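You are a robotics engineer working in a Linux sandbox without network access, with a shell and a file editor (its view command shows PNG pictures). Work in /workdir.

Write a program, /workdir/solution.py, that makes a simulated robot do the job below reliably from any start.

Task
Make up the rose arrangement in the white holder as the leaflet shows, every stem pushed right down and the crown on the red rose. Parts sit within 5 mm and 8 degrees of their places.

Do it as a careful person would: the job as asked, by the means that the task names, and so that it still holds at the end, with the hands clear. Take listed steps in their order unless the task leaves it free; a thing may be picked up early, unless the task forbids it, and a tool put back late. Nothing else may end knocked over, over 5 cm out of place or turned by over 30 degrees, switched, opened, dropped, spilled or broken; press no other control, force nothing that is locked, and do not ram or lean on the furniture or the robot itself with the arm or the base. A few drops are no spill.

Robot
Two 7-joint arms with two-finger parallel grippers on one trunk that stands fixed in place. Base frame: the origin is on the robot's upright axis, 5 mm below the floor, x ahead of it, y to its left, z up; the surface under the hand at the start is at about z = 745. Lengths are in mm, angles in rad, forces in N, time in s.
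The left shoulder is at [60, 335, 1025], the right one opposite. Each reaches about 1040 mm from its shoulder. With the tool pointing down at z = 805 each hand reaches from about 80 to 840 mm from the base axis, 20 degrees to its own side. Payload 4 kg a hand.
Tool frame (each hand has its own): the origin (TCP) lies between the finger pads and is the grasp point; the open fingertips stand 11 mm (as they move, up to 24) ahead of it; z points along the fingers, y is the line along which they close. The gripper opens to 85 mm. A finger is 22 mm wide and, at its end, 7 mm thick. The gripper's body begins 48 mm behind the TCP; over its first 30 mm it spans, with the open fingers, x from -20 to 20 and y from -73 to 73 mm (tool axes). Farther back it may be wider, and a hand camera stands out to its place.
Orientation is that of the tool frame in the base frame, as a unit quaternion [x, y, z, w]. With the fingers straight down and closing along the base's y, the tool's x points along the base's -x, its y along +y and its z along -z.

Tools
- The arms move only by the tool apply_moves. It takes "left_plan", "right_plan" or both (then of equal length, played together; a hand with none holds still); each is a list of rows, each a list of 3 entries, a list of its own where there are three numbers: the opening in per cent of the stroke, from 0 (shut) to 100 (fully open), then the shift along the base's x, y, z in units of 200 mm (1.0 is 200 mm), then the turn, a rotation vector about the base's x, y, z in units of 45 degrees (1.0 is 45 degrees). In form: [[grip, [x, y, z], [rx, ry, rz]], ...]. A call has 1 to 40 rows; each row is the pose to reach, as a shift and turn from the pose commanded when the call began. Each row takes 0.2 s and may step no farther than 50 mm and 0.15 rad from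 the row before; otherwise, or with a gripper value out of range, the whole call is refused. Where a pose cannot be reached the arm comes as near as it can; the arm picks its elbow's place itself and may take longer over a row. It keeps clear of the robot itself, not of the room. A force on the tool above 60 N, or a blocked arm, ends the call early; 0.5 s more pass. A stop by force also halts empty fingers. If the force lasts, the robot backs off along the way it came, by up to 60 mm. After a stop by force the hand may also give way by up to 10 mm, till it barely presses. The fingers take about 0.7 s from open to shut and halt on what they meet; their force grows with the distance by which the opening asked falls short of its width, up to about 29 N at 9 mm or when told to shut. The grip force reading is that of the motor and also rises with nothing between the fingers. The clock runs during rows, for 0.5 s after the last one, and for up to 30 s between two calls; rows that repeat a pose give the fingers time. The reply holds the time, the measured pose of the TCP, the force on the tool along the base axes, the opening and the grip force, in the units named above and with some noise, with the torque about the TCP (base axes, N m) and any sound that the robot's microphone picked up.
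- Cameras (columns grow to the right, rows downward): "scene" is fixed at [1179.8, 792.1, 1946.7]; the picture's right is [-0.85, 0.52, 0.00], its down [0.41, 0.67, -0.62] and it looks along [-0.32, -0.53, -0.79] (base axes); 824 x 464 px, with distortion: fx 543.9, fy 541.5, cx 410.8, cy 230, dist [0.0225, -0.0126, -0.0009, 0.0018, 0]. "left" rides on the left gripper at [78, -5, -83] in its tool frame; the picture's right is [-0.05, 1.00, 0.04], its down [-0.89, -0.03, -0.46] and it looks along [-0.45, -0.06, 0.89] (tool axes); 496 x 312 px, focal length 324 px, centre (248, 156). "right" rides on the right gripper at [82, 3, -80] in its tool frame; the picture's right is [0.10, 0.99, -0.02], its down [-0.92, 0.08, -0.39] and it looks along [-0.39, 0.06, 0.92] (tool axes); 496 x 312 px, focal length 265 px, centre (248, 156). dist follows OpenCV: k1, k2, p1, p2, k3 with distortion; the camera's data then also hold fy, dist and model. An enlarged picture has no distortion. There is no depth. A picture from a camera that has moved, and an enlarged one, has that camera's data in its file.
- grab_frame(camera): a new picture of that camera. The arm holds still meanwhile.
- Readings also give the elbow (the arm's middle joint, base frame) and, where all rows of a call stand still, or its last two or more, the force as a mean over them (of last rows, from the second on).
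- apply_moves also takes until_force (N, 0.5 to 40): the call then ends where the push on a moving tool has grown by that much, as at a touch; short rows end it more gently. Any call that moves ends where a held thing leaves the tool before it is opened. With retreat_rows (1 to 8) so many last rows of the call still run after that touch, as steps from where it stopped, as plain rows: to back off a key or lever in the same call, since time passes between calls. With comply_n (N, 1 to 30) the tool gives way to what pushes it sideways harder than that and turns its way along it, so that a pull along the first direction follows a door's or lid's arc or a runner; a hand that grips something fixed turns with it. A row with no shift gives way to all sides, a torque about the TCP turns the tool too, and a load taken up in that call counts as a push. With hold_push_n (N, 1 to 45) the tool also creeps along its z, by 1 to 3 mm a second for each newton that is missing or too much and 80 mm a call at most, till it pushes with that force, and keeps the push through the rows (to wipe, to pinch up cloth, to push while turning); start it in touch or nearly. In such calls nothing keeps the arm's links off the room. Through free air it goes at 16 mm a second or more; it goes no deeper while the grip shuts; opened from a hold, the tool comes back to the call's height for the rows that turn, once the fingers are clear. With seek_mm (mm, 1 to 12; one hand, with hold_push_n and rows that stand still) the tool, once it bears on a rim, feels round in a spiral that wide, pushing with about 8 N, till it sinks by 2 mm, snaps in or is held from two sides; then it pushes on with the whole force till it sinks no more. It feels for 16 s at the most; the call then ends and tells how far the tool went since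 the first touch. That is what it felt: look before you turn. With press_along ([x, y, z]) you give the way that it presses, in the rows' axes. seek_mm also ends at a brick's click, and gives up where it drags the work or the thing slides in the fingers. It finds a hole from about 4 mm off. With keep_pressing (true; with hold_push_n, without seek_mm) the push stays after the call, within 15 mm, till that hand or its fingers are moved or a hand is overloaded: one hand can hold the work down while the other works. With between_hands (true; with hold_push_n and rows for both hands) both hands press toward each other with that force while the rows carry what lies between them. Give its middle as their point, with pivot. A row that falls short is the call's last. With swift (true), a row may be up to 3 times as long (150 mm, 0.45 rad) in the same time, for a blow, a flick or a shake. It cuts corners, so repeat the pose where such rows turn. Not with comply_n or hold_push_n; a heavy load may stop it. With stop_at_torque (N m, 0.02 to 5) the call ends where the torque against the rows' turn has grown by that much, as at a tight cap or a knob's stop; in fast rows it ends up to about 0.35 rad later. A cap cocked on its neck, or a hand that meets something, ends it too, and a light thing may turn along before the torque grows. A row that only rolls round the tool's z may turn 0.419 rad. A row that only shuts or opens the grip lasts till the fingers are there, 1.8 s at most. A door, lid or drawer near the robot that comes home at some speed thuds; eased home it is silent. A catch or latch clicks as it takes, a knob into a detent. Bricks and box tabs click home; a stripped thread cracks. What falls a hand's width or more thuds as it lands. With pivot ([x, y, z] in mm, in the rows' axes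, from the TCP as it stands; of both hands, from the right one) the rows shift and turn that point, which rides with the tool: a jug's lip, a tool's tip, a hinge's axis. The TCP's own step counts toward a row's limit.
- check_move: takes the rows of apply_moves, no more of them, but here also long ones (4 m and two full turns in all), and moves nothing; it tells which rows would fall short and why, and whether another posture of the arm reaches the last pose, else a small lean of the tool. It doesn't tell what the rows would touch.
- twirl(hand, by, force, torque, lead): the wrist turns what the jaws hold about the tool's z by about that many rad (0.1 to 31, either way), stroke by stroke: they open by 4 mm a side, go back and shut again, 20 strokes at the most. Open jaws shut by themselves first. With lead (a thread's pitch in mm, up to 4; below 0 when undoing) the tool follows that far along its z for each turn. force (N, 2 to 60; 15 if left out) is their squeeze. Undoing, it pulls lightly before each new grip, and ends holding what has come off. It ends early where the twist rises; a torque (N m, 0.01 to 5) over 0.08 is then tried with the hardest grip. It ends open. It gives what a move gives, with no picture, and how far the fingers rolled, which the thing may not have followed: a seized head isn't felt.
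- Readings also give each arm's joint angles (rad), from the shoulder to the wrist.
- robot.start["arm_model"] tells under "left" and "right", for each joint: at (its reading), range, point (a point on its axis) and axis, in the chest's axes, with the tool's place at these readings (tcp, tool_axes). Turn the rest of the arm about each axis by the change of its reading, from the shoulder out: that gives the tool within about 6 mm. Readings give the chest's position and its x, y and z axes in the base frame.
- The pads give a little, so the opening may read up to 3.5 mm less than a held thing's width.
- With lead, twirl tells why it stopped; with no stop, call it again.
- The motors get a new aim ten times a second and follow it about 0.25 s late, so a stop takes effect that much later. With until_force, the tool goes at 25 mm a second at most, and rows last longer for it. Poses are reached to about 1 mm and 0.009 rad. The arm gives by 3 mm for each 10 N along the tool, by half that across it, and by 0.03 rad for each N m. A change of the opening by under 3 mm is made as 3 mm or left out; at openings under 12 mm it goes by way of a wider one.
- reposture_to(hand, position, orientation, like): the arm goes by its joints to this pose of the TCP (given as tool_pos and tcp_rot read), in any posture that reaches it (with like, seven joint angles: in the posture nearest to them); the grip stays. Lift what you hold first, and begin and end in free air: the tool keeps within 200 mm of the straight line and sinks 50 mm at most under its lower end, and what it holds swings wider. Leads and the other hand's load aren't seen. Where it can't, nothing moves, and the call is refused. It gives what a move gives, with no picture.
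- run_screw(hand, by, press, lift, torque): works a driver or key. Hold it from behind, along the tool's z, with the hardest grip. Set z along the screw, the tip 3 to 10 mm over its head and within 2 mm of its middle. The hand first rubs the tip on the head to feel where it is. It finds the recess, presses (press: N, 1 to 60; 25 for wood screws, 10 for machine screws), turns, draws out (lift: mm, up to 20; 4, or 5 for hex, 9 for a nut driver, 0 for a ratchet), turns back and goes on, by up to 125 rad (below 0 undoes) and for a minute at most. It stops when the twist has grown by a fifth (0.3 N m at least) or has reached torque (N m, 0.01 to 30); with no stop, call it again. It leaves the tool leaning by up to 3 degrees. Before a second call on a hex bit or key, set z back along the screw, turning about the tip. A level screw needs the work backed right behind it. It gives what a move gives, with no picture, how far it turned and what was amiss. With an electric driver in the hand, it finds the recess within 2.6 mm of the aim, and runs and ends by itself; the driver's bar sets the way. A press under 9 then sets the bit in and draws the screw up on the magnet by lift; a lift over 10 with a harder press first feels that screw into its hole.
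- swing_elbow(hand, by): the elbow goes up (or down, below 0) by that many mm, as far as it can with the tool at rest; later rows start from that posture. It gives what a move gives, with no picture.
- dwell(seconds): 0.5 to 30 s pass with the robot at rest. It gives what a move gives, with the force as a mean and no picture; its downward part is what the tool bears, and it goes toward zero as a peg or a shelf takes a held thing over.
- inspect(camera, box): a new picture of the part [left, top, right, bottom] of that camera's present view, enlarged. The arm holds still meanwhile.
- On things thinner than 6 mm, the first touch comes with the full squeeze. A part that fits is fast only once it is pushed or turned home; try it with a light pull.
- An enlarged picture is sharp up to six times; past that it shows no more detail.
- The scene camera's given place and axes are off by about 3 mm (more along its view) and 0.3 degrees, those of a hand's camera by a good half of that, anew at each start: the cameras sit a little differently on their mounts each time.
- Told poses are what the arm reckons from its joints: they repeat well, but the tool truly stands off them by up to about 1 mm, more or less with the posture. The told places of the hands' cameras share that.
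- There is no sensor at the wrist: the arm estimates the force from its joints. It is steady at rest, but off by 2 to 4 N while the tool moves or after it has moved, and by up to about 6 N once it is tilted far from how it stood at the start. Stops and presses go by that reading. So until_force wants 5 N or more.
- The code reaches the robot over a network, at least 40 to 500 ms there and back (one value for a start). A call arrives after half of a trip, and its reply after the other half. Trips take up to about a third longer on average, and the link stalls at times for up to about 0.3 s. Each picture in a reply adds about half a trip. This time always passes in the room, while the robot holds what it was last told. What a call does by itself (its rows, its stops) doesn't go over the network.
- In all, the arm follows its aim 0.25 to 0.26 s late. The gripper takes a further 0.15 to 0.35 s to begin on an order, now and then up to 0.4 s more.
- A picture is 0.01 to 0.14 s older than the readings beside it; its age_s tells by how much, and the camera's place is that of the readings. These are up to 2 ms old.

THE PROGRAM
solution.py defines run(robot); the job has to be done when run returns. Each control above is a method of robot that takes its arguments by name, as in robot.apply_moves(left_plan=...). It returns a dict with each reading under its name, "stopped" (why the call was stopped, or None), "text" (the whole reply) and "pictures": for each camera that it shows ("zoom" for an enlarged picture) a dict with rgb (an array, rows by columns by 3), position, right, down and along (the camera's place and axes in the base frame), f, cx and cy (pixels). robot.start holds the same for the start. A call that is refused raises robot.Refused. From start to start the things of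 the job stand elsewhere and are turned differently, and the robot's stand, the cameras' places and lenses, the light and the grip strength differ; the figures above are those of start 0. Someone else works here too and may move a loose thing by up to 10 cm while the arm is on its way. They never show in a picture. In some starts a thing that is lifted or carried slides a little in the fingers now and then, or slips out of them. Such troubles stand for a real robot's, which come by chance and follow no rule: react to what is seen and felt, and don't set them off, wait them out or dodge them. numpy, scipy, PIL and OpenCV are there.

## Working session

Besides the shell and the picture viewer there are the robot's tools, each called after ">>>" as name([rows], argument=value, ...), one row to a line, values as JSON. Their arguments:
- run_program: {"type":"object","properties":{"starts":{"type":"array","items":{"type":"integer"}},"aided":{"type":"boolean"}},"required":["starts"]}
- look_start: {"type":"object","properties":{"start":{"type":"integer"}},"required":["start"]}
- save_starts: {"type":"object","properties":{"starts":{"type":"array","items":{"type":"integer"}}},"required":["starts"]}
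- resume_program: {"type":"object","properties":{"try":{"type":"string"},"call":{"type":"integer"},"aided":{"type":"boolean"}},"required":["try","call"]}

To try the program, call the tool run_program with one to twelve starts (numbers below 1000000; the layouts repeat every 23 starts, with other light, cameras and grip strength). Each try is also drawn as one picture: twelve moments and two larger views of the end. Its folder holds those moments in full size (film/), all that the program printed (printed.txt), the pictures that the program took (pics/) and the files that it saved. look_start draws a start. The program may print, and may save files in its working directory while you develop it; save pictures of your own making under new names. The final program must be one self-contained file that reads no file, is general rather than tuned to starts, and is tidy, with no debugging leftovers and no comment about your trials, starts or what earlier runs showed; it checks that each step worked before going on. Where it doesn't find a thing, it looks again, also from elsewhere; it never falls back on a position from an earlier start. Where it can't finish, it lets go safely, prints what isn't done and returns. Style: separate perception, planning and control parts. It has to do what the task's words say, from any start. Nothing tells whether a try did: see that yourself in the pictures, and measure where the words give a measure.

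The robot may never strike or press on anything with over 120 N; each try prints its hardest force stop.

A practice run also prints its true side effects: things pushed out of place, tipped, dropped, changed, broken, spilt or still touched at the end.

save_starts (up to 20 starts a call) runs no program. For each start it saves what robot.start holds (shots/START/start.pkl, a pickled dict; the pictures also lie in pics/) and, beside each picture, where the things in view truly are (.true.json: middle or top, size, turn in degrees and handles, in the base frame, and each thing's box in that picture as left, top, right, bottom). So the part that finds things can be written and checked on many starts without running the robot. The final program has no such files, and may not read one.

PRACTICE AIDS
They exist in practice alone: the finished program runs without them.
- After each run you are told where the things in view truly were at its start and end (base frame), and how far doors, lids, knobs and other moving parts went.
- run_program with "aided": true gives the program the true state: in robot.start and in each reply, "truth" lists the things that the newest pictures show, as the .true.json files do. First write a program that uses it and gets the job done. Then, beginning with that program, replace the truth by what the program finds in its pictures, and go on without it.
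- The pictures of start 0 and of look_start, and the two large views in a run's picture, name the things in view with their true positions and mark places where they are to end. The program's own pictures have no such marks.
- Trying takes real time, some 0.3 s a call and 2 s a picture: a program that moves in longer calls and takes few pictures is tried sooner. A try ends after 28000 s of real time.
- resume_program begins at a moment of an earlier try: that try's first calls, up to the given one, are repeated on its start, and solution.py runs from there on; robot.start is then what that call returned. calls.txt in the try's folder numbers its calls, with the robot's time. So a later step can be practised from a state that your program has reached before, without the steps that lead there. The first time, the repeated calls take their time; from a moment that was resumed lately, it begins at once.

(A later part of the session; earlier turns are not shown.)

```bash
cd /workdir && cat src/44_route.py src/46_viewpoints.py src/48_grasps.py
```

```text
def follow(kinematics, path, joints):
    """Postures along a path of poses, each near the given joint angles; None where the arm can't follow."""
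    options, cost = kinematics.postures(path)
    strayed = np.abs(options - joints[:, None])[..., 3:].max(axis=-1)
    cost = np.where(strayed < 1.5, cost + 0.3 * norm(options - joints[:, None]) ** 2, np.inf)
    if not np.isfinite(cost.min(axis=1)[2:-1]).all():
        return None
    chosen = options[np.arange(len(joints)), cost.argmin(axis=1)]
    return np.where(np.isfinite(cost.min(axis=1))[:, None], chosen, joints)


def plan_route(kinematics, start, joints, goal, posture, balls, solids, floor):
    """The shortest of some arched ways to the goal that keeps clear: (poses, postures, gap), or None."""
    size = max(np.abs(posture - joints).max() / 0.12, norm(goal.p - start.p) / 20, 14)
    t = np.linspace(0, 1, int(size) + 1)[:, None]
    swept = joints + t * (posture - joints)
    free = kinematics.forward(swept)[0]
    straight = start.p + t * (goal.p - start.p)
    swung = free.p + (1 - t) * (start.p - free.p[0]) + t * (goal.p - free.p[-1])
    axes = turn((1 - t) * turn_between(free.r[0], start.r) + t * turn_between(free.r[-1], goal.r)) @ free.r
    direct = turn(t * turn_between(start.r, goal.r)) @ start.r
    if norm(turn_between(axes, direct)).max() < 0.6:
        axes = direct
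    arch = np.sin(np.pi * t)
    inward = unit(across(kinematics.shoulder - straight, UP))
    wanted = min(20.0, clearance(Pose(straight, axes)[[0, -1]], balls, solids, floor).min() - 0.5)
    best = None
    for lift in (0, 40, 90, 150, 220):
        for line in (straight, straight + 70 * arch * inward, swung, straight + 160 * arch * inward):
            path = Pose(line + lift * np.minimum(1, 1.6 * arch) * UP, axes)
            postures = follow(kinematics, path, swept)
            if postures is None:
                continue
            gap = min(clearance(path, balls, solids, floor).min(), kinematics.forearm_gap(postures[2:], solids, floor).min() + 15)
            if gap >= wanted:
                return path, postures, np.inf
            if best is None or gap > best[2]:
                best = path, postures, gap
    return best


def open_air(kinematics, pose, joints, balls, solids, floor):
    """The nearest pose with room all round to which a hand can draw back in a straight line, and its posture."""
    ways = unit([UP, UP - pose.z, 0.1 * UP - pose.z, UP + 0.6 * unit(across(kinematics.shoulder - pose.p, UP))])
    lengths = np.arange(0, 241, 12)
    path = pose.shifted(ways[:, None] * lengths[:, None])
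    options, cost = kinematics.postures(path)
    cost = np.where(np.abs(options - joints).max(axis=-1) < 1.5, cost + norm(options - joints) ** 2, np.inf)
    in_reach = np.logical_and.accumulate(np.isfinite(cost.min(axis=-1)) | (lengths < 30), axis=1)
    gaps = clearance(path, balls, solids, -np.inf, 24)
    merit = gaps + clearance(path, balls, [], floor, 24) + 3 * np.minimum.accumulate(gaps, axis=1) - lengths / 25
    best = np.unravel_index(np.where(in_reach, merit, -np.inf).argmax(), merit.shape)
    return path[best], options[best][cost[best].argmin()] if best[1] and np.isfinite(cost[best].min()) else joints


# ---------------------------------------------------------------- Planning: where to look from

def sight_is_free(eyes, targets, solids, spare=12.0):
    """Whether nothing stands between eyes and targets, leaving out the last bit before the target."""
    steps = spare + (norm(eyes - targets)[..., None] - spare) * np.linspace(0, 1, 40) ** 2
    points = np.asarray(targets)[..., None, :] + steps[..., None] * unit(eyes - targets)[..., None, :]
    return distance_to(solids, points).min(axis=-1) > 2


def backdrop_is_free(eyes, targets, solids):
    return sight_is_free(targets + 500 * unit(targets - eyes), targets, solids)


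def eyes_around(target, distances, elevations):
    """Camera places on shells round a target."""
    azimuth, elevation, distance = np.meshgrid(circle(24), np.radians(elevations), distances)
    ways = heading(azimuth) * np.cos(elevation)[..., None] + np.sin(elevation)[..., None] * UP
    return np.unique((target + distance[..., None] * ways).reshape(-1, 3).round(1), axis=0)


def viewpoints(kinematics, joints, mount, balls, target, eyes, eye_cost, solids, floor, roll=0.0):
    """Tool poses and postures that aim a hand's camera at the target from one of the eyes, best first."""
    eye_cost = np.where(norm(eyes - kinematics.shoulder) < 900, eye_cost, np.inf)
    usable = cheapest(eye_cost, 200)
    if not len(usable):
        return []
    rolls = turn(np.outer(circle(18), UP)) @ turn([-0.12, 0, 0])
    axes = axes_from(target - eyes[usable])[:, None] @ rolls
    tools = Pose(np.repeat(eyes[usable], len(rolls), axis=0), axes.reshape(-1, 3, 3)) @ mount.inverse()
    options, cost = kinematics.postures(tools)
    cost += 0.15 * norm(options - joints) + (1.0 if roll else 0.04) * (options[..., 6] - roll) ** 2
    order = cheapest(cost.min(axis=1) + np.repeat(eye_cost[usable], len(rolls)), 700)
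    postures = options[order, cost[order].argmin(axis=1)]
    if len(order):
        clear = (clearance(tools[order], balls, solids, floor) > 25) & (kinematics.forearm_gap(postures, solids, floor) > 10)
        order, postures = order[clear], postures[clear]
    return [(tools[order[k]], postures[k]) for k in (0, 5, 20, 80, 200) if k < len(order)]


def side_views(target, eye, blockers, backdrop):
    """Eyes round an upright target and their costs, low where they see it well and a quarter turn from another eye."""
    eyes = eyes_around(target, [290, 370, 460], [20, 35, 50])
    cost = 4 * np.cos(bearing(eyes - target) - bearing(eye - target)) ** 2 + norm(eyes - target) / 200
    return eyes, cost + 8 * ~sight_is_free(eyes, target, blockers) + 2 * ~backdrop_is_free(eyes, target, backdrop)


def resting_poses(kinematics, work, eye):
    """Poses and postures out to an arm's own side, those first that are far from the work and don't hide it from an eye."""
    ways = heading(kinematics.side * np.linspace(0.6, 1.9, 6))
    poses = Pose(kinematics.shoulder + 380 * ways + 110 * UP, axes_from(-UP, ways))
    options, cost = kinematics.postures(poses)
    postures = options[np.arange(len(ways)), cost.argmin(axis=1)]
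    arms = [kinematics.solids(posture, 15) for posture in postures]
    cost = [3 * np.mean(~sight_is_free(eye, work, arm)) + 3 * ramp(norm(across(work - place, UP)).min(), 450, 150) + 0.05 * k
            for k, (arm, place) in enumerate(zip(arms, poses.p))]
    return [(poses[k], postures[k]) for k in np.argsort(cost)]


def next_view(scene, views, aimed, focus):
    """The spot of the table that most needs another look, eyes round it, and the cost of each of them."""
    solids = scene.holder.solids() + solids_of(thing for thing in scene.fixtures + scene.loose if not thing.kind.stem)
    spots = grid_around(scene.foot + 15 * UP, scene.EXTENT, 40)
    spots[distance_to(solids, spots) < 0] += 55 * UP
    spots = spots[distance_to(solids, spots) > 8]
    need = 0.03 + ramp(scene.over_table(spots), -190, -60) + (0 if focus is None else 4 * ramp(norm(across(spots - focus, UP)), 170, 70))
    sights = [np.zeros_like(spots)]
    for view in views:
        shown = view.shows(spots, 25) & (view.project(spots)[1] > 0.42)
        shown[shown] = sight_is_free(view.pose.p, spots[shown], solids)
        sights.append(shown[:, None] * unit(view.pose.p - spots))
        need[shown] *= 0.55
    for target in aimed:
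        need[norm(spots - target) < 150] *= 0.75
    near = norm(spots[:, None] - spots) < 170
    middle = np.argmax(near @ need)
    wanted = cheapest(-need * near[middle], 30)
    eyes = eyes_around(spots[middle], [400, 470], [48, 60, 72])
    alike = np.max([dot(unit(eyes[:, None] - spots[wanted]), sight[wanted]) for sight in sights], axis=0)
    gains = sight_is_free(eyes[:, None], spots[wanted], solids) * (0.3 + ramp(alike, 1, 0.8))
    return spots[middle], eyes, norm(across(eyes - spots[middle], UP)) / 300 - 4 * gains @ need[wanted] / need[wanted].sum()


# ---------------------------------------------------------------- Planning: grasps and transfers

APPROACH = 60.0  # how far a hand comes in along its fingers
DETOUR = 12.0  # the cost of laying a part down to take it again


class Grip:
    """A way to take a kind of part, as tool poses in the part's frame that lean by various angles about the closing line."""

    def __init__(self, point, closing, along, depth, width, play, leans, best, turns, seats=True, cost=0.0):
        leans = np.radians(leans)
        axes = axes_from(along, np.cross(closing, along)) @ turn(np.outer(-leans, [0, 1, 0]))
        self.holds = Pose(point - (fingertip_reach(width) - depth) * axes[..., 2], axes)
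        self.costs = cost + 1.5 * np.abs(leans - np.radians(best))
        self.width, self.opening, self.seats = width, width + 2 * play, seats
        self.release = width + min(2 * play, 6 if width > 20 else 12)
        self.spins = upright(np.zeros((1, 3)), circle(turns))


def grips(kind):
    """A positive lean tips the part's lower end towards the hand's camera. Some grips serve only to move a part."""
    x, y = np.eye(3)[:2]
    if isinstance(kind, Frill):
        down, normal = turn(kind.slope * y) @ -UP, turn(kind.slope * y) @ x
        return [Grip(kind.radius * x + kind.middle * UP, side * normal, down, 22, 4, 12, range(-30, 31, 15), 0, 36) for side in (1, -1)]
    if isinstance(kind, Crown):
        return [Grip(0.65 * kind.length * UP, y, -UP, 8, 2 * kind.radius, 9, range(-30, 31, 10), 0, 24)]
    if isinstance(kind, Butterfly):
        return [Grip(kind.middle * UP, y, -UP, 12, kind.thickness, 9, range(-50, 51, 10), 10, 2),
                Grip((kind.length - 9) * UP, x, -UP, 11, 2 * kind.radius, 5, range(-50, 51, 10), 0, 2, cost=1)]
    head = partial(Grip, kind.middle * UP, y, -UP, 11, kind.thickness)
    return [head(6.5, range(-65, 76, 10), 18, 36), head(3.5, range(-65, 76, 10), 18, 36, cost=1.5),
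            head(5, [*range(-125, -70, 15), *range(80, 126, 15)], 90, 36, False)] + [
        Grip(height * UP, y, -UP, 6, 2 * STEM_RADIUS, play, range(75, 286, 15), 120, 36, False, cost)
        for height, play, cost in ((kind.stem - 18, 8, 1), (kind.stem - 15, 3.5, 3), (12, 3.5, 4))]


def part_balls(kind):
    """A part as balls in its own frame."""
    if isinstance(kind, Frill):
        rings = [(kind.foot + 1, 5, 5, 40), ((kind.foot + kind.radius) / 2, kind.middle / 2, 5, 30), (kind.radius, kind.middle, 5, 40)]
    elif isinstance(kind, Crown):
        rings = [(kind.radius - 7, 5, 5, 10), (kind.radius - 5, kind.length - 5, 5, 10)]
    else:
        rings = [(0, height, STEM_RADIUS, 1) for height in np.linspace(STEM_RADIUS, kind.stem, 8)]
        if isinstance(kind, Rose):
            rings += [(kind.radius - 12, kind.middle, 12, 8), (0, kind.length - 11, 11, 1)]
        else:
            rings += [(kind.radius - 4, kind.length - 4, 4, 2), (kind.radius - 9, kind.stem + 4, 4, 2)]
    return np.array([(*(out * heading(angle) + height * UP), size) for out, height, size, count in rings for angle in circle(count)])


class Reach:
    """The best tool poses of an arm for each hold: those in reach, with room for the hand on its way in and out."""

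    def __init__(self, kinematics, tools, opening, rise, solids, floor, extra=0.0, least=1.2):
        self.tools, self.postures = tools, np.zeros(tools.p.shape[:-1] + (7,))
        self.cost = np.where(tools.z[..., 2] < -0.1, extra, np.inf)
        alive = np.isfinite(self.cost)
        if alive.any():
            options, cost = kinematics.postures(tools[alive])
            for shift in (-APPROACH * tools.z[alive], rise):
                nearby, awkward = kinematics.postures(tools[alive].shifted(shift))
                cost = np.where(np.abs(nearby - options).max(axis=-1) < 1.2, np.maximum(cost, awkward), np.inf)
            self.postures[alive] = options[np.arange(len(cost)), cost.argmin(axis=1)]
            self.cost[alive] += cost.min(axis=1)
        gaps, balls, back = np.full(self.cost.shape, 6.0), hand_balls(opening), -APPROACH * tools.z
        for shift in (0, back / 4, back / 2, back, rise / 4, rise / 2, rise):
            alive = np.isfinite(self.cost) & (gaps > least)
            gaps[alive] = np.minimum(gaps[alive], clearance(tools.shifted(shift)[alive], balls, solids, floor, 6))
        self.cost += np.where(gaps > least, 3 * ramp(gaps, 6, 1) ** 2, np.inf)
        alive = np.isfinite(self.cost)
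        if alive.any():
            self.cost[alive] += np.where(kinematics.forearm_gap(self.postures[alive], solids, floor) > 10, 0, np.inf)


def spun(parts, spins, holds):
    """Tool poses (hold, part and spin) for each hold on each of the parts in each of its like turns."""
    return joined([parts[:, None] @ spins])[None] @ holds[:, None]


def way_out(thing, scene):
    """The shift that lifts a part off its place: straight up unless something overhangs it."""
    if thing.stands:
        return 55 * unit(thing.pose.z + UP)
    ways = np.vstack([UP] + [unit(heading(circle(12)) * lean + UP) for lean in (0.4, 1, 2.5)])
    path = thing.pose.shifted(ways[:, None] * np.linspace(18, 70, 6)[:, None])
    gaps = clearance(path, part_balls(thing.kind), scene.solids(thing), -np.inf, 4).min(axis=1)
    return 60 * ways[np.argmax(gaps + 2 * ways[:, 2])]


@dataclass
class Pick:
    cost: float
    hand: str
    thing: Thing
    grip: Grip
    tool: Pose
    posture: np.ndarray
    rise: np.ndarray
    direct: bool


@dataclass
class Load:
    """A part in a hand; hold is the tool's pose in the part's frame."""

    kind: object
    grip: Grip
    hold: Pose

    def balls(self):
        balls = part_balls(self.kind)
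        return np.column_stack([self.hold.local(balls[:, :3]), balls[:, 3]])


@dataclass
class Put:
    tool: Pose
    posture: np.ndarray
    place: object = None
    short: float = 0.0


class Planner:
    """Chooses which hand takes which part how, and where it puts it."""

    def __init__(self, scene, kinematics):
        self.scene, self.kinematics = scene, kinematics
        self.failed = {hand: [] for hand in HANDS}

    def _distrust(self, hand, tools):
        """A cost on tool poses like those that have gone wrong."""
        return sum(1.5 * (norm(tools.p - bad.p) < 15) * ramp(dot(tools.x, bad.x) + dot(tools.z, bad.z), 1.6, 2) for bad in self.failed[hand])

    def _seatings(self, hand, kind, grip, holds):
        """Ways to seat a part, which may be let go short of home once its stem is well in; and their (place, short)."""
        scene = self.scene
        choices = [(place, short) for place in scene.open_places(kind) for short in ((0, 12, 24) if kind.stem else (0,))]
        seats = joined([scene.seat(place).shifted(short * UP) for place, short in choices])
        choices = [choice for choice in choices for _ in grip.spins.p]
        tools = spun(seats, grip.spins, holds)
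        extra = np.array([(short > 0) + short / 20 for _, short in choices]) + self._distrust(hand, tools)
        return Reach(self.kinematics[hand], tools, grip.release, 80 * UP, scene.obstacles(), scene.table, extra, 2), choices

    def _takings(self, hand, thing, grip, rise):
        tools = spun(thing.pose[None], grip.spins, grip.holds)
        extra = grip.costs[:, None] + self._distrust(hand, tools) + 2 * np.abs(tools.y[..., 2]) * bool(thing.kind.stem)
        return Reach(self.kinematics[hand], tools, grip.opening, rise, self.scene.obstacles(thing), self.scene.table, extra)

    def pick(self, things, hand_costs):
        """The best grasp on one of the things that lets it be seated; failing that, one that lets it be laid down anew."""
        kind, picks = things[0].kind, []
        rises = [way_out(thing, self.scene) for thing in things]
        for grip in grips(kind):
            if any(pick.cost < grip.costs.min() + (1.5 if grip.seats else DETOUR) for pick in picks):
                break
            for hand, hand_cost in hand_costs.items():
                takings = [self._takings(hand, thing, grip, rise) for thing, rise in zip(things, rises)]
                useful = np.any([np.isfinite(taking.cost).any(axis=1) for taking in takings], axis=0)
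                onward = np.full(len(useful), np.inf)
                if grip.seats and useful.any():
                    onward[useful] = self._seatings(hand, kind, grip, grip.holds[useful])[0].cost.min(axis=1)
                for thing, rise, taking in zip(things, rises, takings):
                    aside = np.inf if thing.stands else DETOUR + 3 * (1 + taking.tools.z[..., 2])
                    cost = taking.cost + np.minimum(onward[:, None], aside) + hand_cost
                    best = np.unravel_index(cost.argmin(), cost.shape)
                    picks.append(Pick(cost[best], hand, thing, grip, taking.tools[best], taking.postures[best], rise,
                                      np.isfinite(onward[best[0]])))
        best = min(picks, key=lambda pick: pick.cost + 6 * pick.thing.stands)
        return best if np.isfinite(best.cost) else None

    def seat(self, hand, joints, load):
        """Where and how to seat a held part."""
        reach, choices = self._seatings(hand, load.kind, load.grip, load.hold[None])
        cost = reach.cost[0] + 0.15 * norm(reach.postures[0] - joints)
        best = cost.argmin()
        return Put(reach.tools[0, best], reach.postures[0, best], *choices[best]) if np.isfinite(cost[best]) else None

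    def press(self, hand, joints, top):
        """How to bring the shut fingertips down on the top of a part."""
        grip = Grip(top, [0, 1, 0], -UP, 0, 0, 0, range(-30, 31, 10), 0, 12)
        tools = upright(top[None], circle(12))[None] @ grip.holds.shifted(-top)[:, None]
        reach = Reach(self.kinematics[hand], tools, 0, 50 * UP, self.scene.solids(), self.scene.table, grip.costs[:, None])
        cost = reach.cost + 0.3 * norm(reach.postures - joints)
        best = np.unravel_index(cost.argmin(), cost.shape)
        return Put(tools[best], reach.postures[best]) if np.isfinite(cost[best]) else None

    def _rests(self, kind):
        """Poses in which a part can be left on free spots of the table, with their costs."""
        scene = self.scene
        spots = grid_around(scene.foot, 450, 45)
        room = np.min([distance_to(scene.solids(), spots + height * UP) for height in (20, 70, 120)], axis=0) - kind.radius
        cost = np.where(room > 25, 3 * ramp(room, 80, 25), np.inf) + np.maximum(0, 35 - scene.over_table(spots)) / 8
        chosen = cheapest(np.where(cost < 10, cost, np.inf), 24)
        rests = upright(spots[chosen], circle(12) if kind.stem else [0])
        cost = np.repeat(cost[chosen], 12 if kind.stem else 1)
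        if kind.stem:
            raised = np.radians([0, 15, 30, 47])
            axes = turn(np.outer(np.pi / 2 + raised, [0, 1, 0]))
            rests = joined([rests[:, None] @ Pose(kind.thickness / 2 * UP - kind.middle * axes[..., 2], axes)])
            cost = (cost[:, None] + 6 * raised).ravel()
        return rests, np.where(clearance(rests, part_balls(kind), scene.solids(), -np.inf) > 12, cost, np.inf)

    def lay_down(self, hand, joints, load):
        """Where and how to put a held part on the table so that it can be taken again and seated."""
        kind, grip = load.kind, load.grip
        rests, extra = self._rests(kind)
        tools = spun(rests, grip.spins, load.hold[None])
        extra = np.repeat(extra, len(grip.spins.p)) + 3 * np.abs(tools.y[0, :, 2]) + self._distrust(hand, tools[0])
        usable = np.flatnonzero(np.isfinite(extra) & (tools.z[0, :, 2] < -0.3) & (np.abs(tools.y[0, :, 2]) < 0.45))
        if not len(usable):
            return None
        reach = Reach(self.kinematics[hand], tools[0, usable], grip.opening, 60 * UP, self.scene.obstacles(), self.scene.table - 2, extra[usable])
        cost, rest_of = reach.cost + 0.1 * norm(reach.postures - joints), usable // len(grip.spins.p)
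        order = cheapest(cost, len(cost))
        again = grips(kind)[0]
        onward = {taker: self._seatings(taker, kind, again, again.holds)[0].cost.min(axis=1, keepdims=True) for taker in HANDS}
        best, lowest = None, np.inf
        for k in order[np.sort(np.unique(rest_of[order], return_index=True)[1])][:90]:
            if cost[k] + 1 > lowest:
                break
            thing = Thing(kind, rests[rest_of[k]])
            total = cost[k] + min(DETOUR, *((self._takings(taker, thing, again, 60 * UP).cost + onward[taker]).min() for taker in HANDS))
            if total < lowest:
                best, lowest = Put(reach.tools[k], reach.postures[k]), total
        return best

    def station(self, hand, start, put, load, balls, mount, eye):
        """A pose and posture close to a put, where the hand's own camera and an eye see the held part against a plain ground."""
        scene, kinematics, kind = self.scene, self.kinematics[hand], load.kind
        ring = np.vstack([np.zeros(3)] + [radius * heading(circle(18)) for radius in (90, 140, 190)])
        tips = np.vstack([scene.holder.top + ring + height * UP for height in (50, 90, 130)])
        tools = put.tool.shifted(tips - (put.tool @ load.hold.inverse()).p)
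        options, cost = kinematics.postures(tools)
        cost = cost + 0.5 * norm(options - put.posture)
        postures, cost = options[np.arange(len(tips)), cost.argmin(axis=1)], cost.min(axis=1)
        cost += np.where(clearance(tools, balls, scene.obstacles(), scene.table) > 22, 0, np.inf)
        cost += 6 * ramp(scene.over_table(tips), 50, -40) + (norm(tools.p - put.tool.p) + 0.3 * norm(tools.p - start.p)) / 200
        marks = tips + np.array([0, 0.4 * kind.length])[:, None, None] * UP
        if kind.tone != LIGHT:
            alike = solids_of(thing for thing in scene.fixtures + scene.loose if kind.tone == WARM or thing is not scene.block)
            for eyes, weight in (((tools @ mount).p, 3), (eye, 1)):
                cost += weight * np.mean(~backdrop_is_free(eyes, marks, scene.holder.solids()), axis=0)
                cost += weight * np.mean(~backdrop_is_free(eyes, marks, alike), axis=0) / 3
        for k in cheapest(cost, 40):
            cost[k] -= 1.5 * sight_is_free(eye, marks[:, k], kinematics.solids(postures[k], 5)).all()
        best = cost.argmin()
        return (tools[best], postures[best]) if np.isfinite(cost[best]) else (put.tool.shifted(130 * UP), put.posture)
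```

```bash
cd /workdir && cat src/40_kin.py src/60_arm.py src/62_cameras.py src/64_lookout.py
```

```text
# ---------------------------------------------------------------- Planning: the arms' reach and routes

def fingertip_reach(opening):
    """How far the fingertips stand ahead of the TCP."""
    return np.sqrt(57.5 ** 2 - (opening / 2 - 5.7) ** 2) - 33


def hand_balls(opening):
    """The gripper, its camera and the wrist as balls in the tool frame."""
    tip, face = fingertip_reach(opening), opening / 2
    knuckle, outer = np.array([face + 7.5, tip - 44.5]), np.array([face + 25.5, tip - 51])
    crank = np.array([56 + 0.08 * opening, -63 - 0.28 * opening])
    finger = [(x, face + 3.7, z, 4.2) for x in (-7.5, 0, 7.5) for z in np.linspace(tip - 3.5, tip - 35, 6)]
    finger += [(x, *yz, 7) for x in (-7, 7) for yz in [(face + 11, tip - 37), (face + 18, tip - 45)]]
    finger += [(x, *yz, 7.5) for x in (-7, 7) for yz in np.linspace(outer, crank, 4)]
    finger += [(x, *yz, 7) for x in (-13, 0, 13) for yz in np.linspace(knuckle, [13, -77], 5)[:-1]]
    body = [(0, y, z, 17) for y, z in ((0, -64), (-22, -78), (22, -78), (0, -90))]
    body += [(22 * np.cos(a), 22 * np.sin(a), -112, 17) for a in np.arange(6) * np.pi / 3]
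    body += [(0, 0, z, r) for z, r in ((-140, 41), (-180, 41), (-220, 43), (-265, 48), (-310, 55))]
    body += [(-45, y, z, 15) for y in (-8, 8) for z in (-93, -111)]
    body += [(82, 0, -97, 22), (55, 0, -110, 11)]
    body += [(x, y, -149, 16) for x in (48, 68) for y in (-35, -12, 12, 35)]
    return np.vstack([finger, np.multiply(finger, [1, -1, 1, 1]), np.add(body, [0, 0, 0, 5])])


class Kinematics:
    """One arm as a ball shoulder, a hinged elbow and a ball wrist."""

    SWIVELS = np.radians([0, -20, 20, -40, 40, -60, 60, -80, 80])

    def __init__(self, model, chest):
        points = np.array(model["point"] + [model["tcp"]], float)
        axes = unit(np.array(model["axis"], float))
        tool = np.array(model["tool_axes"], float).T
        for j, reading in enumerate(model["at"]):
            back = turn(-reading * axes[j])
            points[j + 1:] = (points[j + 1:] - points[j]) @ back.T + points[j]
            axes[j + 1:] = axes[j + 1:] @ back.T
            tool = back @ tool
        frame = axes_from(points[7] - points[5], np.cross(axes[1], points[7] - points[5]))
        self.signs = np.sign([axes[j] @ frame[:, 2 - j % 2] for j in range(7)])
        heights = (points - points[0]) @ frame[:, 2]
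        self.upper, self.fore, self.hand = np.diff(heights[[1, 3, 5, 7]])
        self.shoulder = chest.point(*(points[0] + heights[1] * frame[:, 2]))
        self.frame = chest.r @ frame
        self.tool = frame.T @ tool
        self.limits = np.array(model["range"], float)
        self.side = np.sign(self.shoulder[1])

    @staticmethod
    def _euler(r):
        """z-y-z angles of rotation matrices, the middle one positive."""
        first = np.arctan2(r[..., 1, 2], r[..., 0, 2])
        last = np.arctan2(r[..., 2, 1], -r[..., 2, 0])
        return first, np.arccos(np.clip(r[..., 2, 2], -1, 1)), last

    def forward(self, joints):
        """Tool pose, elbow and wrist for joint angles (..., 7)."""
        angles = np.asarray(joints, float) * self.signs
        r, frames = self.frame, []
        for j in range(7):
            r = r @ turn(angles[..., j, None] * np.eye(3)[2 - j % 2])
            frames.append(r)
        elbow = self.shoulder + self.upper * frames[1][..., 2]
        wrist = elbow + self.fore * frames[3][..., 2]
        return Pose(wrist + self.hand * r[..., 2], r @ self.tool), elbow, wrist

    def postures(self, pose):
        """Joint angles (..., swivel, 7) for tool poses, and how awkward each is (inf: out of range)."""
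        flange = pose.r @ self.tool.T
        span = pose.p - self.hand * flange[..., 2] - self.shoulder
        length = norm(span)[..., None]
        line = unit(span)[..., None, :]
        top = unit(across(UP, line))
        out = np.cos(self.SWIVELS)[:, None] * top + np.sin(self.SWIVELS)[:, None] * np.cross(top, line)
        lift = np.arccos(np.clip((self.upper ** 2 + length ** 2 - self.fore ** 2) / (2 * self.upper * length), -1, 1))
        bend = np.arccos(np.clip((length ** 2 - self.upper ** 2 - self.fore ** 2) / (2 * self.upper * self.fore), -1, 1))
        hinge = np.cross(out, line)

        def link(angle):
            z = np.cos(angle)[..., None] * line + np.sin(angle)[..., None] * out
            return np.stack([np.cross(hinge, z), hinge, z], axis=-1)

        shoulder = self._euler(self.frame.T @ link(lift))
        wrist = self._euler(np.swapaxes(link(lift - bend), -1, -2) @ flange[..., None, :, :])
        behind = np.abs(shoulder[2]) > np.pi / 2 + 0.4
        shoulder = (wrap(shoulder[0] + np.pi * behind), np.where(behind, -1, 1) * shoulder[1],
                    wrap(shoulder[2] + np.pi * behind))
        joints = np.stack([*shoulder, bend + 0 * wrist[0], *wrist], axis=-1) * self.signs
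        room = np.minimum(joints - self.limits[:, 0], self.limits[:, 1] - joints)
        room[..., 3] = np.minimum(room[..., 3], joints[..., 3] - 0.25)
        room[..., 5] = np.minimum(room[..., 5], np.abs(joints[..., 5]) - 0.1)
        inward = np.maximum(0, -self.side * self.SWIVELS)
        cost = 0.5 * self.SWIVELS ** 2 + inward ** 2 + 6 * np.sum(np.maximum(0, 0.5 - room) ** 2, axis=-1)
        elbow = self.shoulder + self.upper * link(lift)[..., 2]
        return joints, np.where((room.min(axis=-1) > 0.1) & (norm(elbow[..., :2]) > 170), cost, np.inf)

    def solids(self, joints, spare):
        """The arm in a posture as an obstacle."""
        tool, elbow, wrist = self.forward(joints)
        rods = [(self.shoulder, elbow, 48), (elbow, wrist, 45), (wrist, tool.point(0, 0, -110), 45),
                (tool.point(0, -50, -60), tool.point(0, 50, -60), 20), (tool.point(0, -20, -10), tool.point(0, 20, -10), 22),
                (tool.point(62, 0, -150), tool.point(80, 0, -97), 32)]
        return [Rod(a, b, radius + spare) for a, b, radius in rods]

    def forearm_gap(self, joints, solids, floor):
        _, elbow, wrist = self.forward(joints)
        balls = np.array([(0, 0, z, 55) for z in np.linspace(0, self.fore, 6)])
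        return clearance(Pose(wrist, axes_from(elbow - wrist)), balls, solids, floor)


# ---------------------------------------------------------------- Control: the arms and the cameras

class Trouble(Exception):
    """A step didn't go as planned."""


class NoWay(Trouble):
    """An arm can't get to a pose; nothing has been touched."""


class Arm:
    """Moves one arm and keeps its latest readings."""

    ROW_TURN = 0.14

    def __init__(self, robot, hand, readings):
        self.robot, self.hand, self.readings = robot, hand, readings
        chest = Pose(readings["chest position"], np.array(readings["chest axes"]).T)
        self.kinematics, self.mounting = Kinematics(readings["arm_model"][hand], chest), Mounting()
        self.opening, self.load = min(self.width, 85.0), None

    def _read(self, name):
        return np.array(self.readings[f"{self.hand}_{name}"], float)

    pose = property(lambda self: Pose(self._read("tool_pos") + self.mounting.drift, Rotation.from_quat(self._read("tcp_rot")).as_matrix()))
    joints = property(lambda self: self._read("joint angles"))
    width = property(lambda self: float(self._read("width")))
    balls = property(lambda self: np.vstack([hand_balls(self.width)] + ([self.load.balls()] if self.load else [])))
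    part = property(lambda self: self.pose @ self.load.hold.inverse())

    def _note(self, reply):
        """Takes in a reply; gives why the call was stopped, if it was."""
        self.readings.update({key: value for key, value in reply.items() if key != "pictures"})
        if self.load and self.width < 0.8:
            name, self.load = self.load.kind.name, None
            raise Trouble(f"the {name} has slipped out of the {self.hand} hand")
        return reply["stopped"]

    def _rows(self, poses, step):
        """Rows that lead through the poses in steps that the robot takes."""
        start = last = self.pose
        rows = []
        for pose in poses:
            twist = turn_between(last.r, pose.r)
            count = max(1, int(np.ceil(max(norm(pose.p - last.p) / step, norm(twist) / self.ROW_TURN))))
            for t in np.arange(1, count + 1) / count:
                shift = last.p + t * (pose.p - last.p) - start.p
                swing = turn_between(start.r, turn(t * twist) @ last.r)
                if rows and swing @ rows[-1][2] < -5:
                    swing = swing - 2 * np.pi * unit(swing)
                rows.append([self.opening / 0.85, (shift / 200).tolist(), (swing / (np.pi / 4)).tolist()])
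            last = pose
        return {f"{self.hand}_plan": rows}

    def _in_reach(self, rows):
        return "fall short" not in self.robot.check_move(**rows)["text"]

    def _is_at(self, goal):
        return norm(self.pose.p - goal.p) < 6 and norm(turn_between(self.pose.r, goal.r)) < 0.05

    def grip(self, opening):
        self.opening = float(np.clip(opening, 0, 85))
        self.load = None if opening else self.load
        self._note(self.robot.apply_moves(**self._rows([self.pose] * 3, 1)))

    def let_go(self, opening):
        self.grip(opening)
        self.line(self.pose.shifted(-APPROACH * self.pose.z), 8)

    def push(self, goal, step, force):
        """Goes straight towards a pose till it meets that force, and doesn't stay pressing; gives how far short it is."""
        rows = self._rows([goal], max(step, norm(goal.p - self.pose.p) / 39))
        if not self._in_reach(rows):
            raise NoWay(f"a pose is out of the {self.hand} arm's reach")
        stopped = self._note(self.robot.apply_moves(**rows, until_force=force))
        short = goal.p - self.pose.p
        if stopped and self.load:
            self.grip(0)
        elif not stopped and norm(short) > 2:
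            self.line(self.pose.shifted(-0.85 * short), 2)
        return norm(short)

    def line(self, goal, step=20.0):
        """Goes straight through free air, as near to a pose as the arm can."""
        distance = norm(goal.p - self.pose.p)
        if distance > 0.3 or norm(turn_between(self.pose.r, goal.r)) > 0.006:
            self._unhindered(self._note(self.robot.apply_moves(**self._rows([goal], max(step, distance / 39)))))

    def _unhindered(self, stopped):
        if stopped:
            if self.load:
                self.grip(0)
            raise Trouble(f"the {self.hand} arm was stopped on its way: {stopped}")

    def _reposture(self, goal, posture, solids, floor):
        sweep = self.kinematics.forward(np.linspace(self.joints, posture, 15))[0]
        if clearance(sweep, self.balls, solids, floor - 30).min() < 8:
            raise NoWay(f"the {self.hand} arm has no room to change its posture")
        try:
            self._unhindered(self._note(self.robot.reposture_to(
                hand=self.hand, position=(goal.p - self.mounting.drift).tolist(),
                orientation=Rotation.from_matrix(goal.r).as_quat().tolist(), like=posture.tolist())))
        except self.robot.Refused as refusal:
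            raise NoWay(f"the {self.hand} arm can't change its posture: {refusal}") from None

    def _follow(self, path, postures, solids, floor):
        """Follows a planned route: by rows where the robot finds them in reach, else by its joints."""
        strides = np.maximum(norm(np.diff(path.p, axis=0)) / 45, norm(turn_between(path.r[:-1], path.r[1:])) / self.ROW_TURN)
        rows_before = np.concatenate([[0], np.cumsum(np.maximum(1, np.ceil(strides)))])
        done = 0
        while done < len(strides):
            end = max(done + 1, np.searchsorted(rows_before, rows_before[done] + 37) - 1)
            rows = self._rows([path[k] for k in range(done + 1, end + 1)], 45)
            if self._in_reach(rows):
                self._unhindered(self._note(self.robot.apply_moves(**rows)))
            else:
                end = min(done + 8, len(strides))
                self._reposture(path[end], postures[end], solids, floor)
            if not self._is_at(path[end]):
                raise NoWay(f"the {self.hand} arm fell short on its way")
            done = end

    def travel(self, goal, posture, solids, floor):
        """Draws back into the open, goes round the solids and comes in to a pose, in about the given posture."""
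        self.line(open_air(self.kinematics, self.pose, self.joints, self.balls, solids, floor)[0])
        over, posture = open_air(self.kinematics, goal, posture, self.balls, solids, floor)
        route = plan_route(self.kinematics, self.pose, self.joints, over, posture, self.balls, solids, floor)
        if route is None or route[2] < 8:
            raise NoWay(f"there is no clear way for the {self.hand} arm")
        self._follow(*route[:2], solids, floor)
        for lift in (0, 60, 120):
            options, cost = self.kinematics.postures(over.shifted(lift * UP))
            if norm(np.subtract(*self.kinematics.forward([self.joints, posture])[1])) > 130 and np.isfinite(cost).any():
                with suppress(NoWay):
                    self._reposture(over.shifted(lift * UP), options[np.argmin(cost + 9 * norm(options - posture))], solids, floor)
                    self.line(over)
        if norm(goal.p - over.p) > 1 and self.push(goal, 5, 10) > 4:
            raise Trouble(f"the {self.hand} hand met something on its way")


class Cameras:
    """Takes pictures."""

    def __init__(self, robot, arms):
        self.robot, self.arms = robot, arms
        self.mountings = {hand: arms[hand].mounting for hand in HANDS} | {"scene": Mounting()}
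        given = robot.start["pictures"]
        self.first = {name: self._view(given[name], name) if name in given else self.whole(name) for name in self.mountings}
        self.mounts = {hand: arms[hand].pose.inverse() @ self.first[hand].told for hand in HANDS}
        self.eye = self.first["scene"].told.p

    def _view(self, picture, camera, enlarged=False):
        return View(picture, self.mountings[camera], enlarged)

    def whole(self, camera):
        return self._view(self.robot.grab_frame(camera=camera)["pictures"][camera], camera)

    def close_up(self, camera, points, margin):
        """An enlarged picture that takes in the points and a margin (mm) round them."""
        lens = self.first[camera]
        told = self.arms[camera].pose @ self.mounts[camera] if camera in HANDS else lens.told
        pixels, scale = lens.project(np.atleast_2d(points), lens.mounting.correct(told))
        low = np.clip((pixels - margin * scale[:, None]).min(axis=0), 0, lens.size - 40)
        high = np.clip((pixels + margin * scale[:, None]).max(axis=0), low + 40, lens.size)
        if np.max((high - low) / lens.size) > 0.9:
            return self.whole(camera)
        box = [int(value) for value in (*low, *high)]
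        return self._view(self.robot.inspect(camera=camera, box=box)["pictures"]["zoom"], camera, True)


# ---------------------------------------------------------------- Control: getting about and looking

class Lookout:
    """Takes the hands from place to place, and keeps the scene up to date with their cameras."""

    def __init__(self, robot):
        readings = dict(robot.start)
        self.arms = {hand: Arm(robot, hand, readings) for hand in HANDS}
        self.cameras = Cameras(robot, self.arms)
        self.scene, self.parked = None, set()

    def _room(self, hand):
        """What an arm has to keep clear of. It stays high till the leaflet, the tallest thing, has been found."""
        beside = self.arms[other(hand)]
        solids = beside.kinematics.solids(beside.joints, 25)
        if self.scene and self.scene.leaflet:
            return solids + self.scene.obstacles(), self.scene.table + (50 if self.scene.surveyed else 140)
        return solids, USUAL_TABLE + 305

    def travel(self, hand, goal, posture):
        self.parked.discard(hand)
        self.arms[hand].travel(goal, posture, *self._room(hand))

    def _travel_to_any(self, hand, goals):
        for goal, posture in goals:
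            with suppress(NoWay):
                self.travel(hand, goal, posture)
                return True
        return False

    def park(self, hand):
        work = self.scene.ground if self.scene else np.array([[600, 0, USUAL_TABLE]])
        if hand not in self.parked and self._travel_to_any(hand, resting_poses(self.arms[hand].kinematics, work, self.cameras.eye)):
            self.parked.add(hand)

    def aim(self, hand, target, eyes, cost, roll=0.0):
        """Points a hand's camera at the target from the cheapest eye that it can get to; tells whether it could."""
        arm = self.arms[hand]
        return self._travel_to_any(hand, viewpoints(
            arm.kinematics, arm.joints, self.cameras.mounts[hand], arm.balls, target, eyes, cost, *self._room(hand), roll))

    def nearer(self, point):
        """The hand that gets to a point more easily."""
        return min(HANDS, key=lambda hand: norm(point - self.arms[hand].kinematics.shoulder) + 150 * (hand in self.parked))

    def find_holder(self):
        """Finds the holder, learns the cameras' errors on it, and takes stock of the table."""
        views = list(self.cameras.first.values())
        for arm in self.arms.values():
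            arm.grip(14)
        for angle in (0, 0.5, -0.5, 1, -1):
            for top in find_foam(views)[:2]:
                self.scene = Scene(Holder(top))
                overviews = self._calibrate()
                if overviews:
                    return self.survey(views=overviews)
            self.scene, target = None, 650 * heading(angle) + USUAL_TABLE * UP
            hand, eyes = self.nearer(target), eyes_around(target, [560], [60, 75])
            self.park(other(hand))
            self.aim(hand, target, eyes, norm(eyes) / 100)
            views = [self.cameras.whole(hand), self.cameras.whole("scene")]
        raise Trouble("the holder wasn't found")

    def _calibrate(self):
        """Looks at the foam's holes with all cameras. Gives the wide pictures, or nothing if the pictures disagree."""
        scene, holder, sightings, overviews = self.scene, self.scene.holder, [], []

        def sight(camera, margin):
            sighting = Sighting(self.cameras.close_up(camera, holder.top, margin), holder, 45, 0.1 if sightings else np.pi / 3)
            if len(sighting.numbers) >= 6:
                sightings.append(sighting)
                holder.top, holder.yaw = sighting.top, sighting.yaw

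        def hover(hand, offset, roll):
            eyes = eyes_around(holder.top, norm(offset) * np.array([1, 1.15, 1.3]), [45, 55, 65, 75, 85])
            return self.aim(hand, holder.top, eyes, norm(eyes - holder.top - offset) / 100, roll)

        first = other(self.nearer(holder.top))
        for hand in (first, other(first)):
            self.park(other(hand))
            side = bearing(self.arms[hand].kinematics.shoulder - holder.top)
            for sign in (-1, 1):
                if hover(hand, 130 * heading(side + sign) + 370 * UP, 1.2 * sign):
                    overviews.append(self.cameras.whole(hand))
                    sight(hand, 100)
            if sightings and not scene.leaflet:
                calibrate(holder, sightings, self.cameras.mountings)
                scene.find_fixtures(overviews + list(self.cameras.first.values()))
            for sign in (1, -1):
                if scene.leaflet and hover(hand, 20 * heading(side) + 190 * UP, 1.2 * sign):
                    sight(hand, 78)
        self.park(other(first))
        sight("scene", 100)
        if len(sightings) < 3:
            return []
        calibrate(holder, sightings, self.cameras.mountings)
        scene.size_up()
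        return overviews if all(norm(sighting.errors(holder).mean(axis=0)) < 2 for sighting in sightings) else []

    def survey(self, focus=None, views=(), rounds=3):
        """Looks over the table, most of all round the focus, till all parts are found or the rounds are over."""
        scene, aimed = self.scene, []
        views = [*views, self.cameras.close_up("scene", scene.holder.top, 480)]
        for round_number in range(rounds):
            while len(aimed) < 3 * (round_number + 1) or len(views) < 7 > len(aimed):
                target, eyes, cost = next_view(scene, views, aimed, focus)
                aimed.append(target)
                hand = self.nearer(target)
                self.park(other(hand))
                if self.aim(hand, target, eyes, cost):
                    views.append(self.cameras.whole(hand))
            if scene.take_stock(views):
                return

    def view_holder(self, hand, elevation=75):
        """Pictures of the holder by the scene camera and, from above, by a hand's."""
        top = self.scene.holder.top + 30 * UP
        eyes = eyes_around(top, [270, 340, 420], [50, 62, 75, 85])
        ways = unit(eyes - top)
        cost = np.abs(np.degrees(np.arcsin(ways[:, 2])) - elevation) / 15 + norm(eyes - top) / 150 + 2 * ways @ unit(self.cameras.eye - top)
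        cameras = [hand, "scene"] if self.aim(hand, top, eyes, cost) else ["scene"]
        return [self.cameras.close_up(camera, top, 135) for camera in cameras]

    def track_holder(self, hand):
        """Makes sure where the holder stands; gives the pictures that show it."""
        for elevation in (75, 85, 55):
            views = self.view_holder(hand, elevation)
            if self.scene.track_holder(views):
                return views
            self.scene.track_holder([self.cameras.whole(hand), self.cameras.close_up("scene", self.scene.holder.top, 240)])
        raise Trouble("the holder isn't where it was")
```

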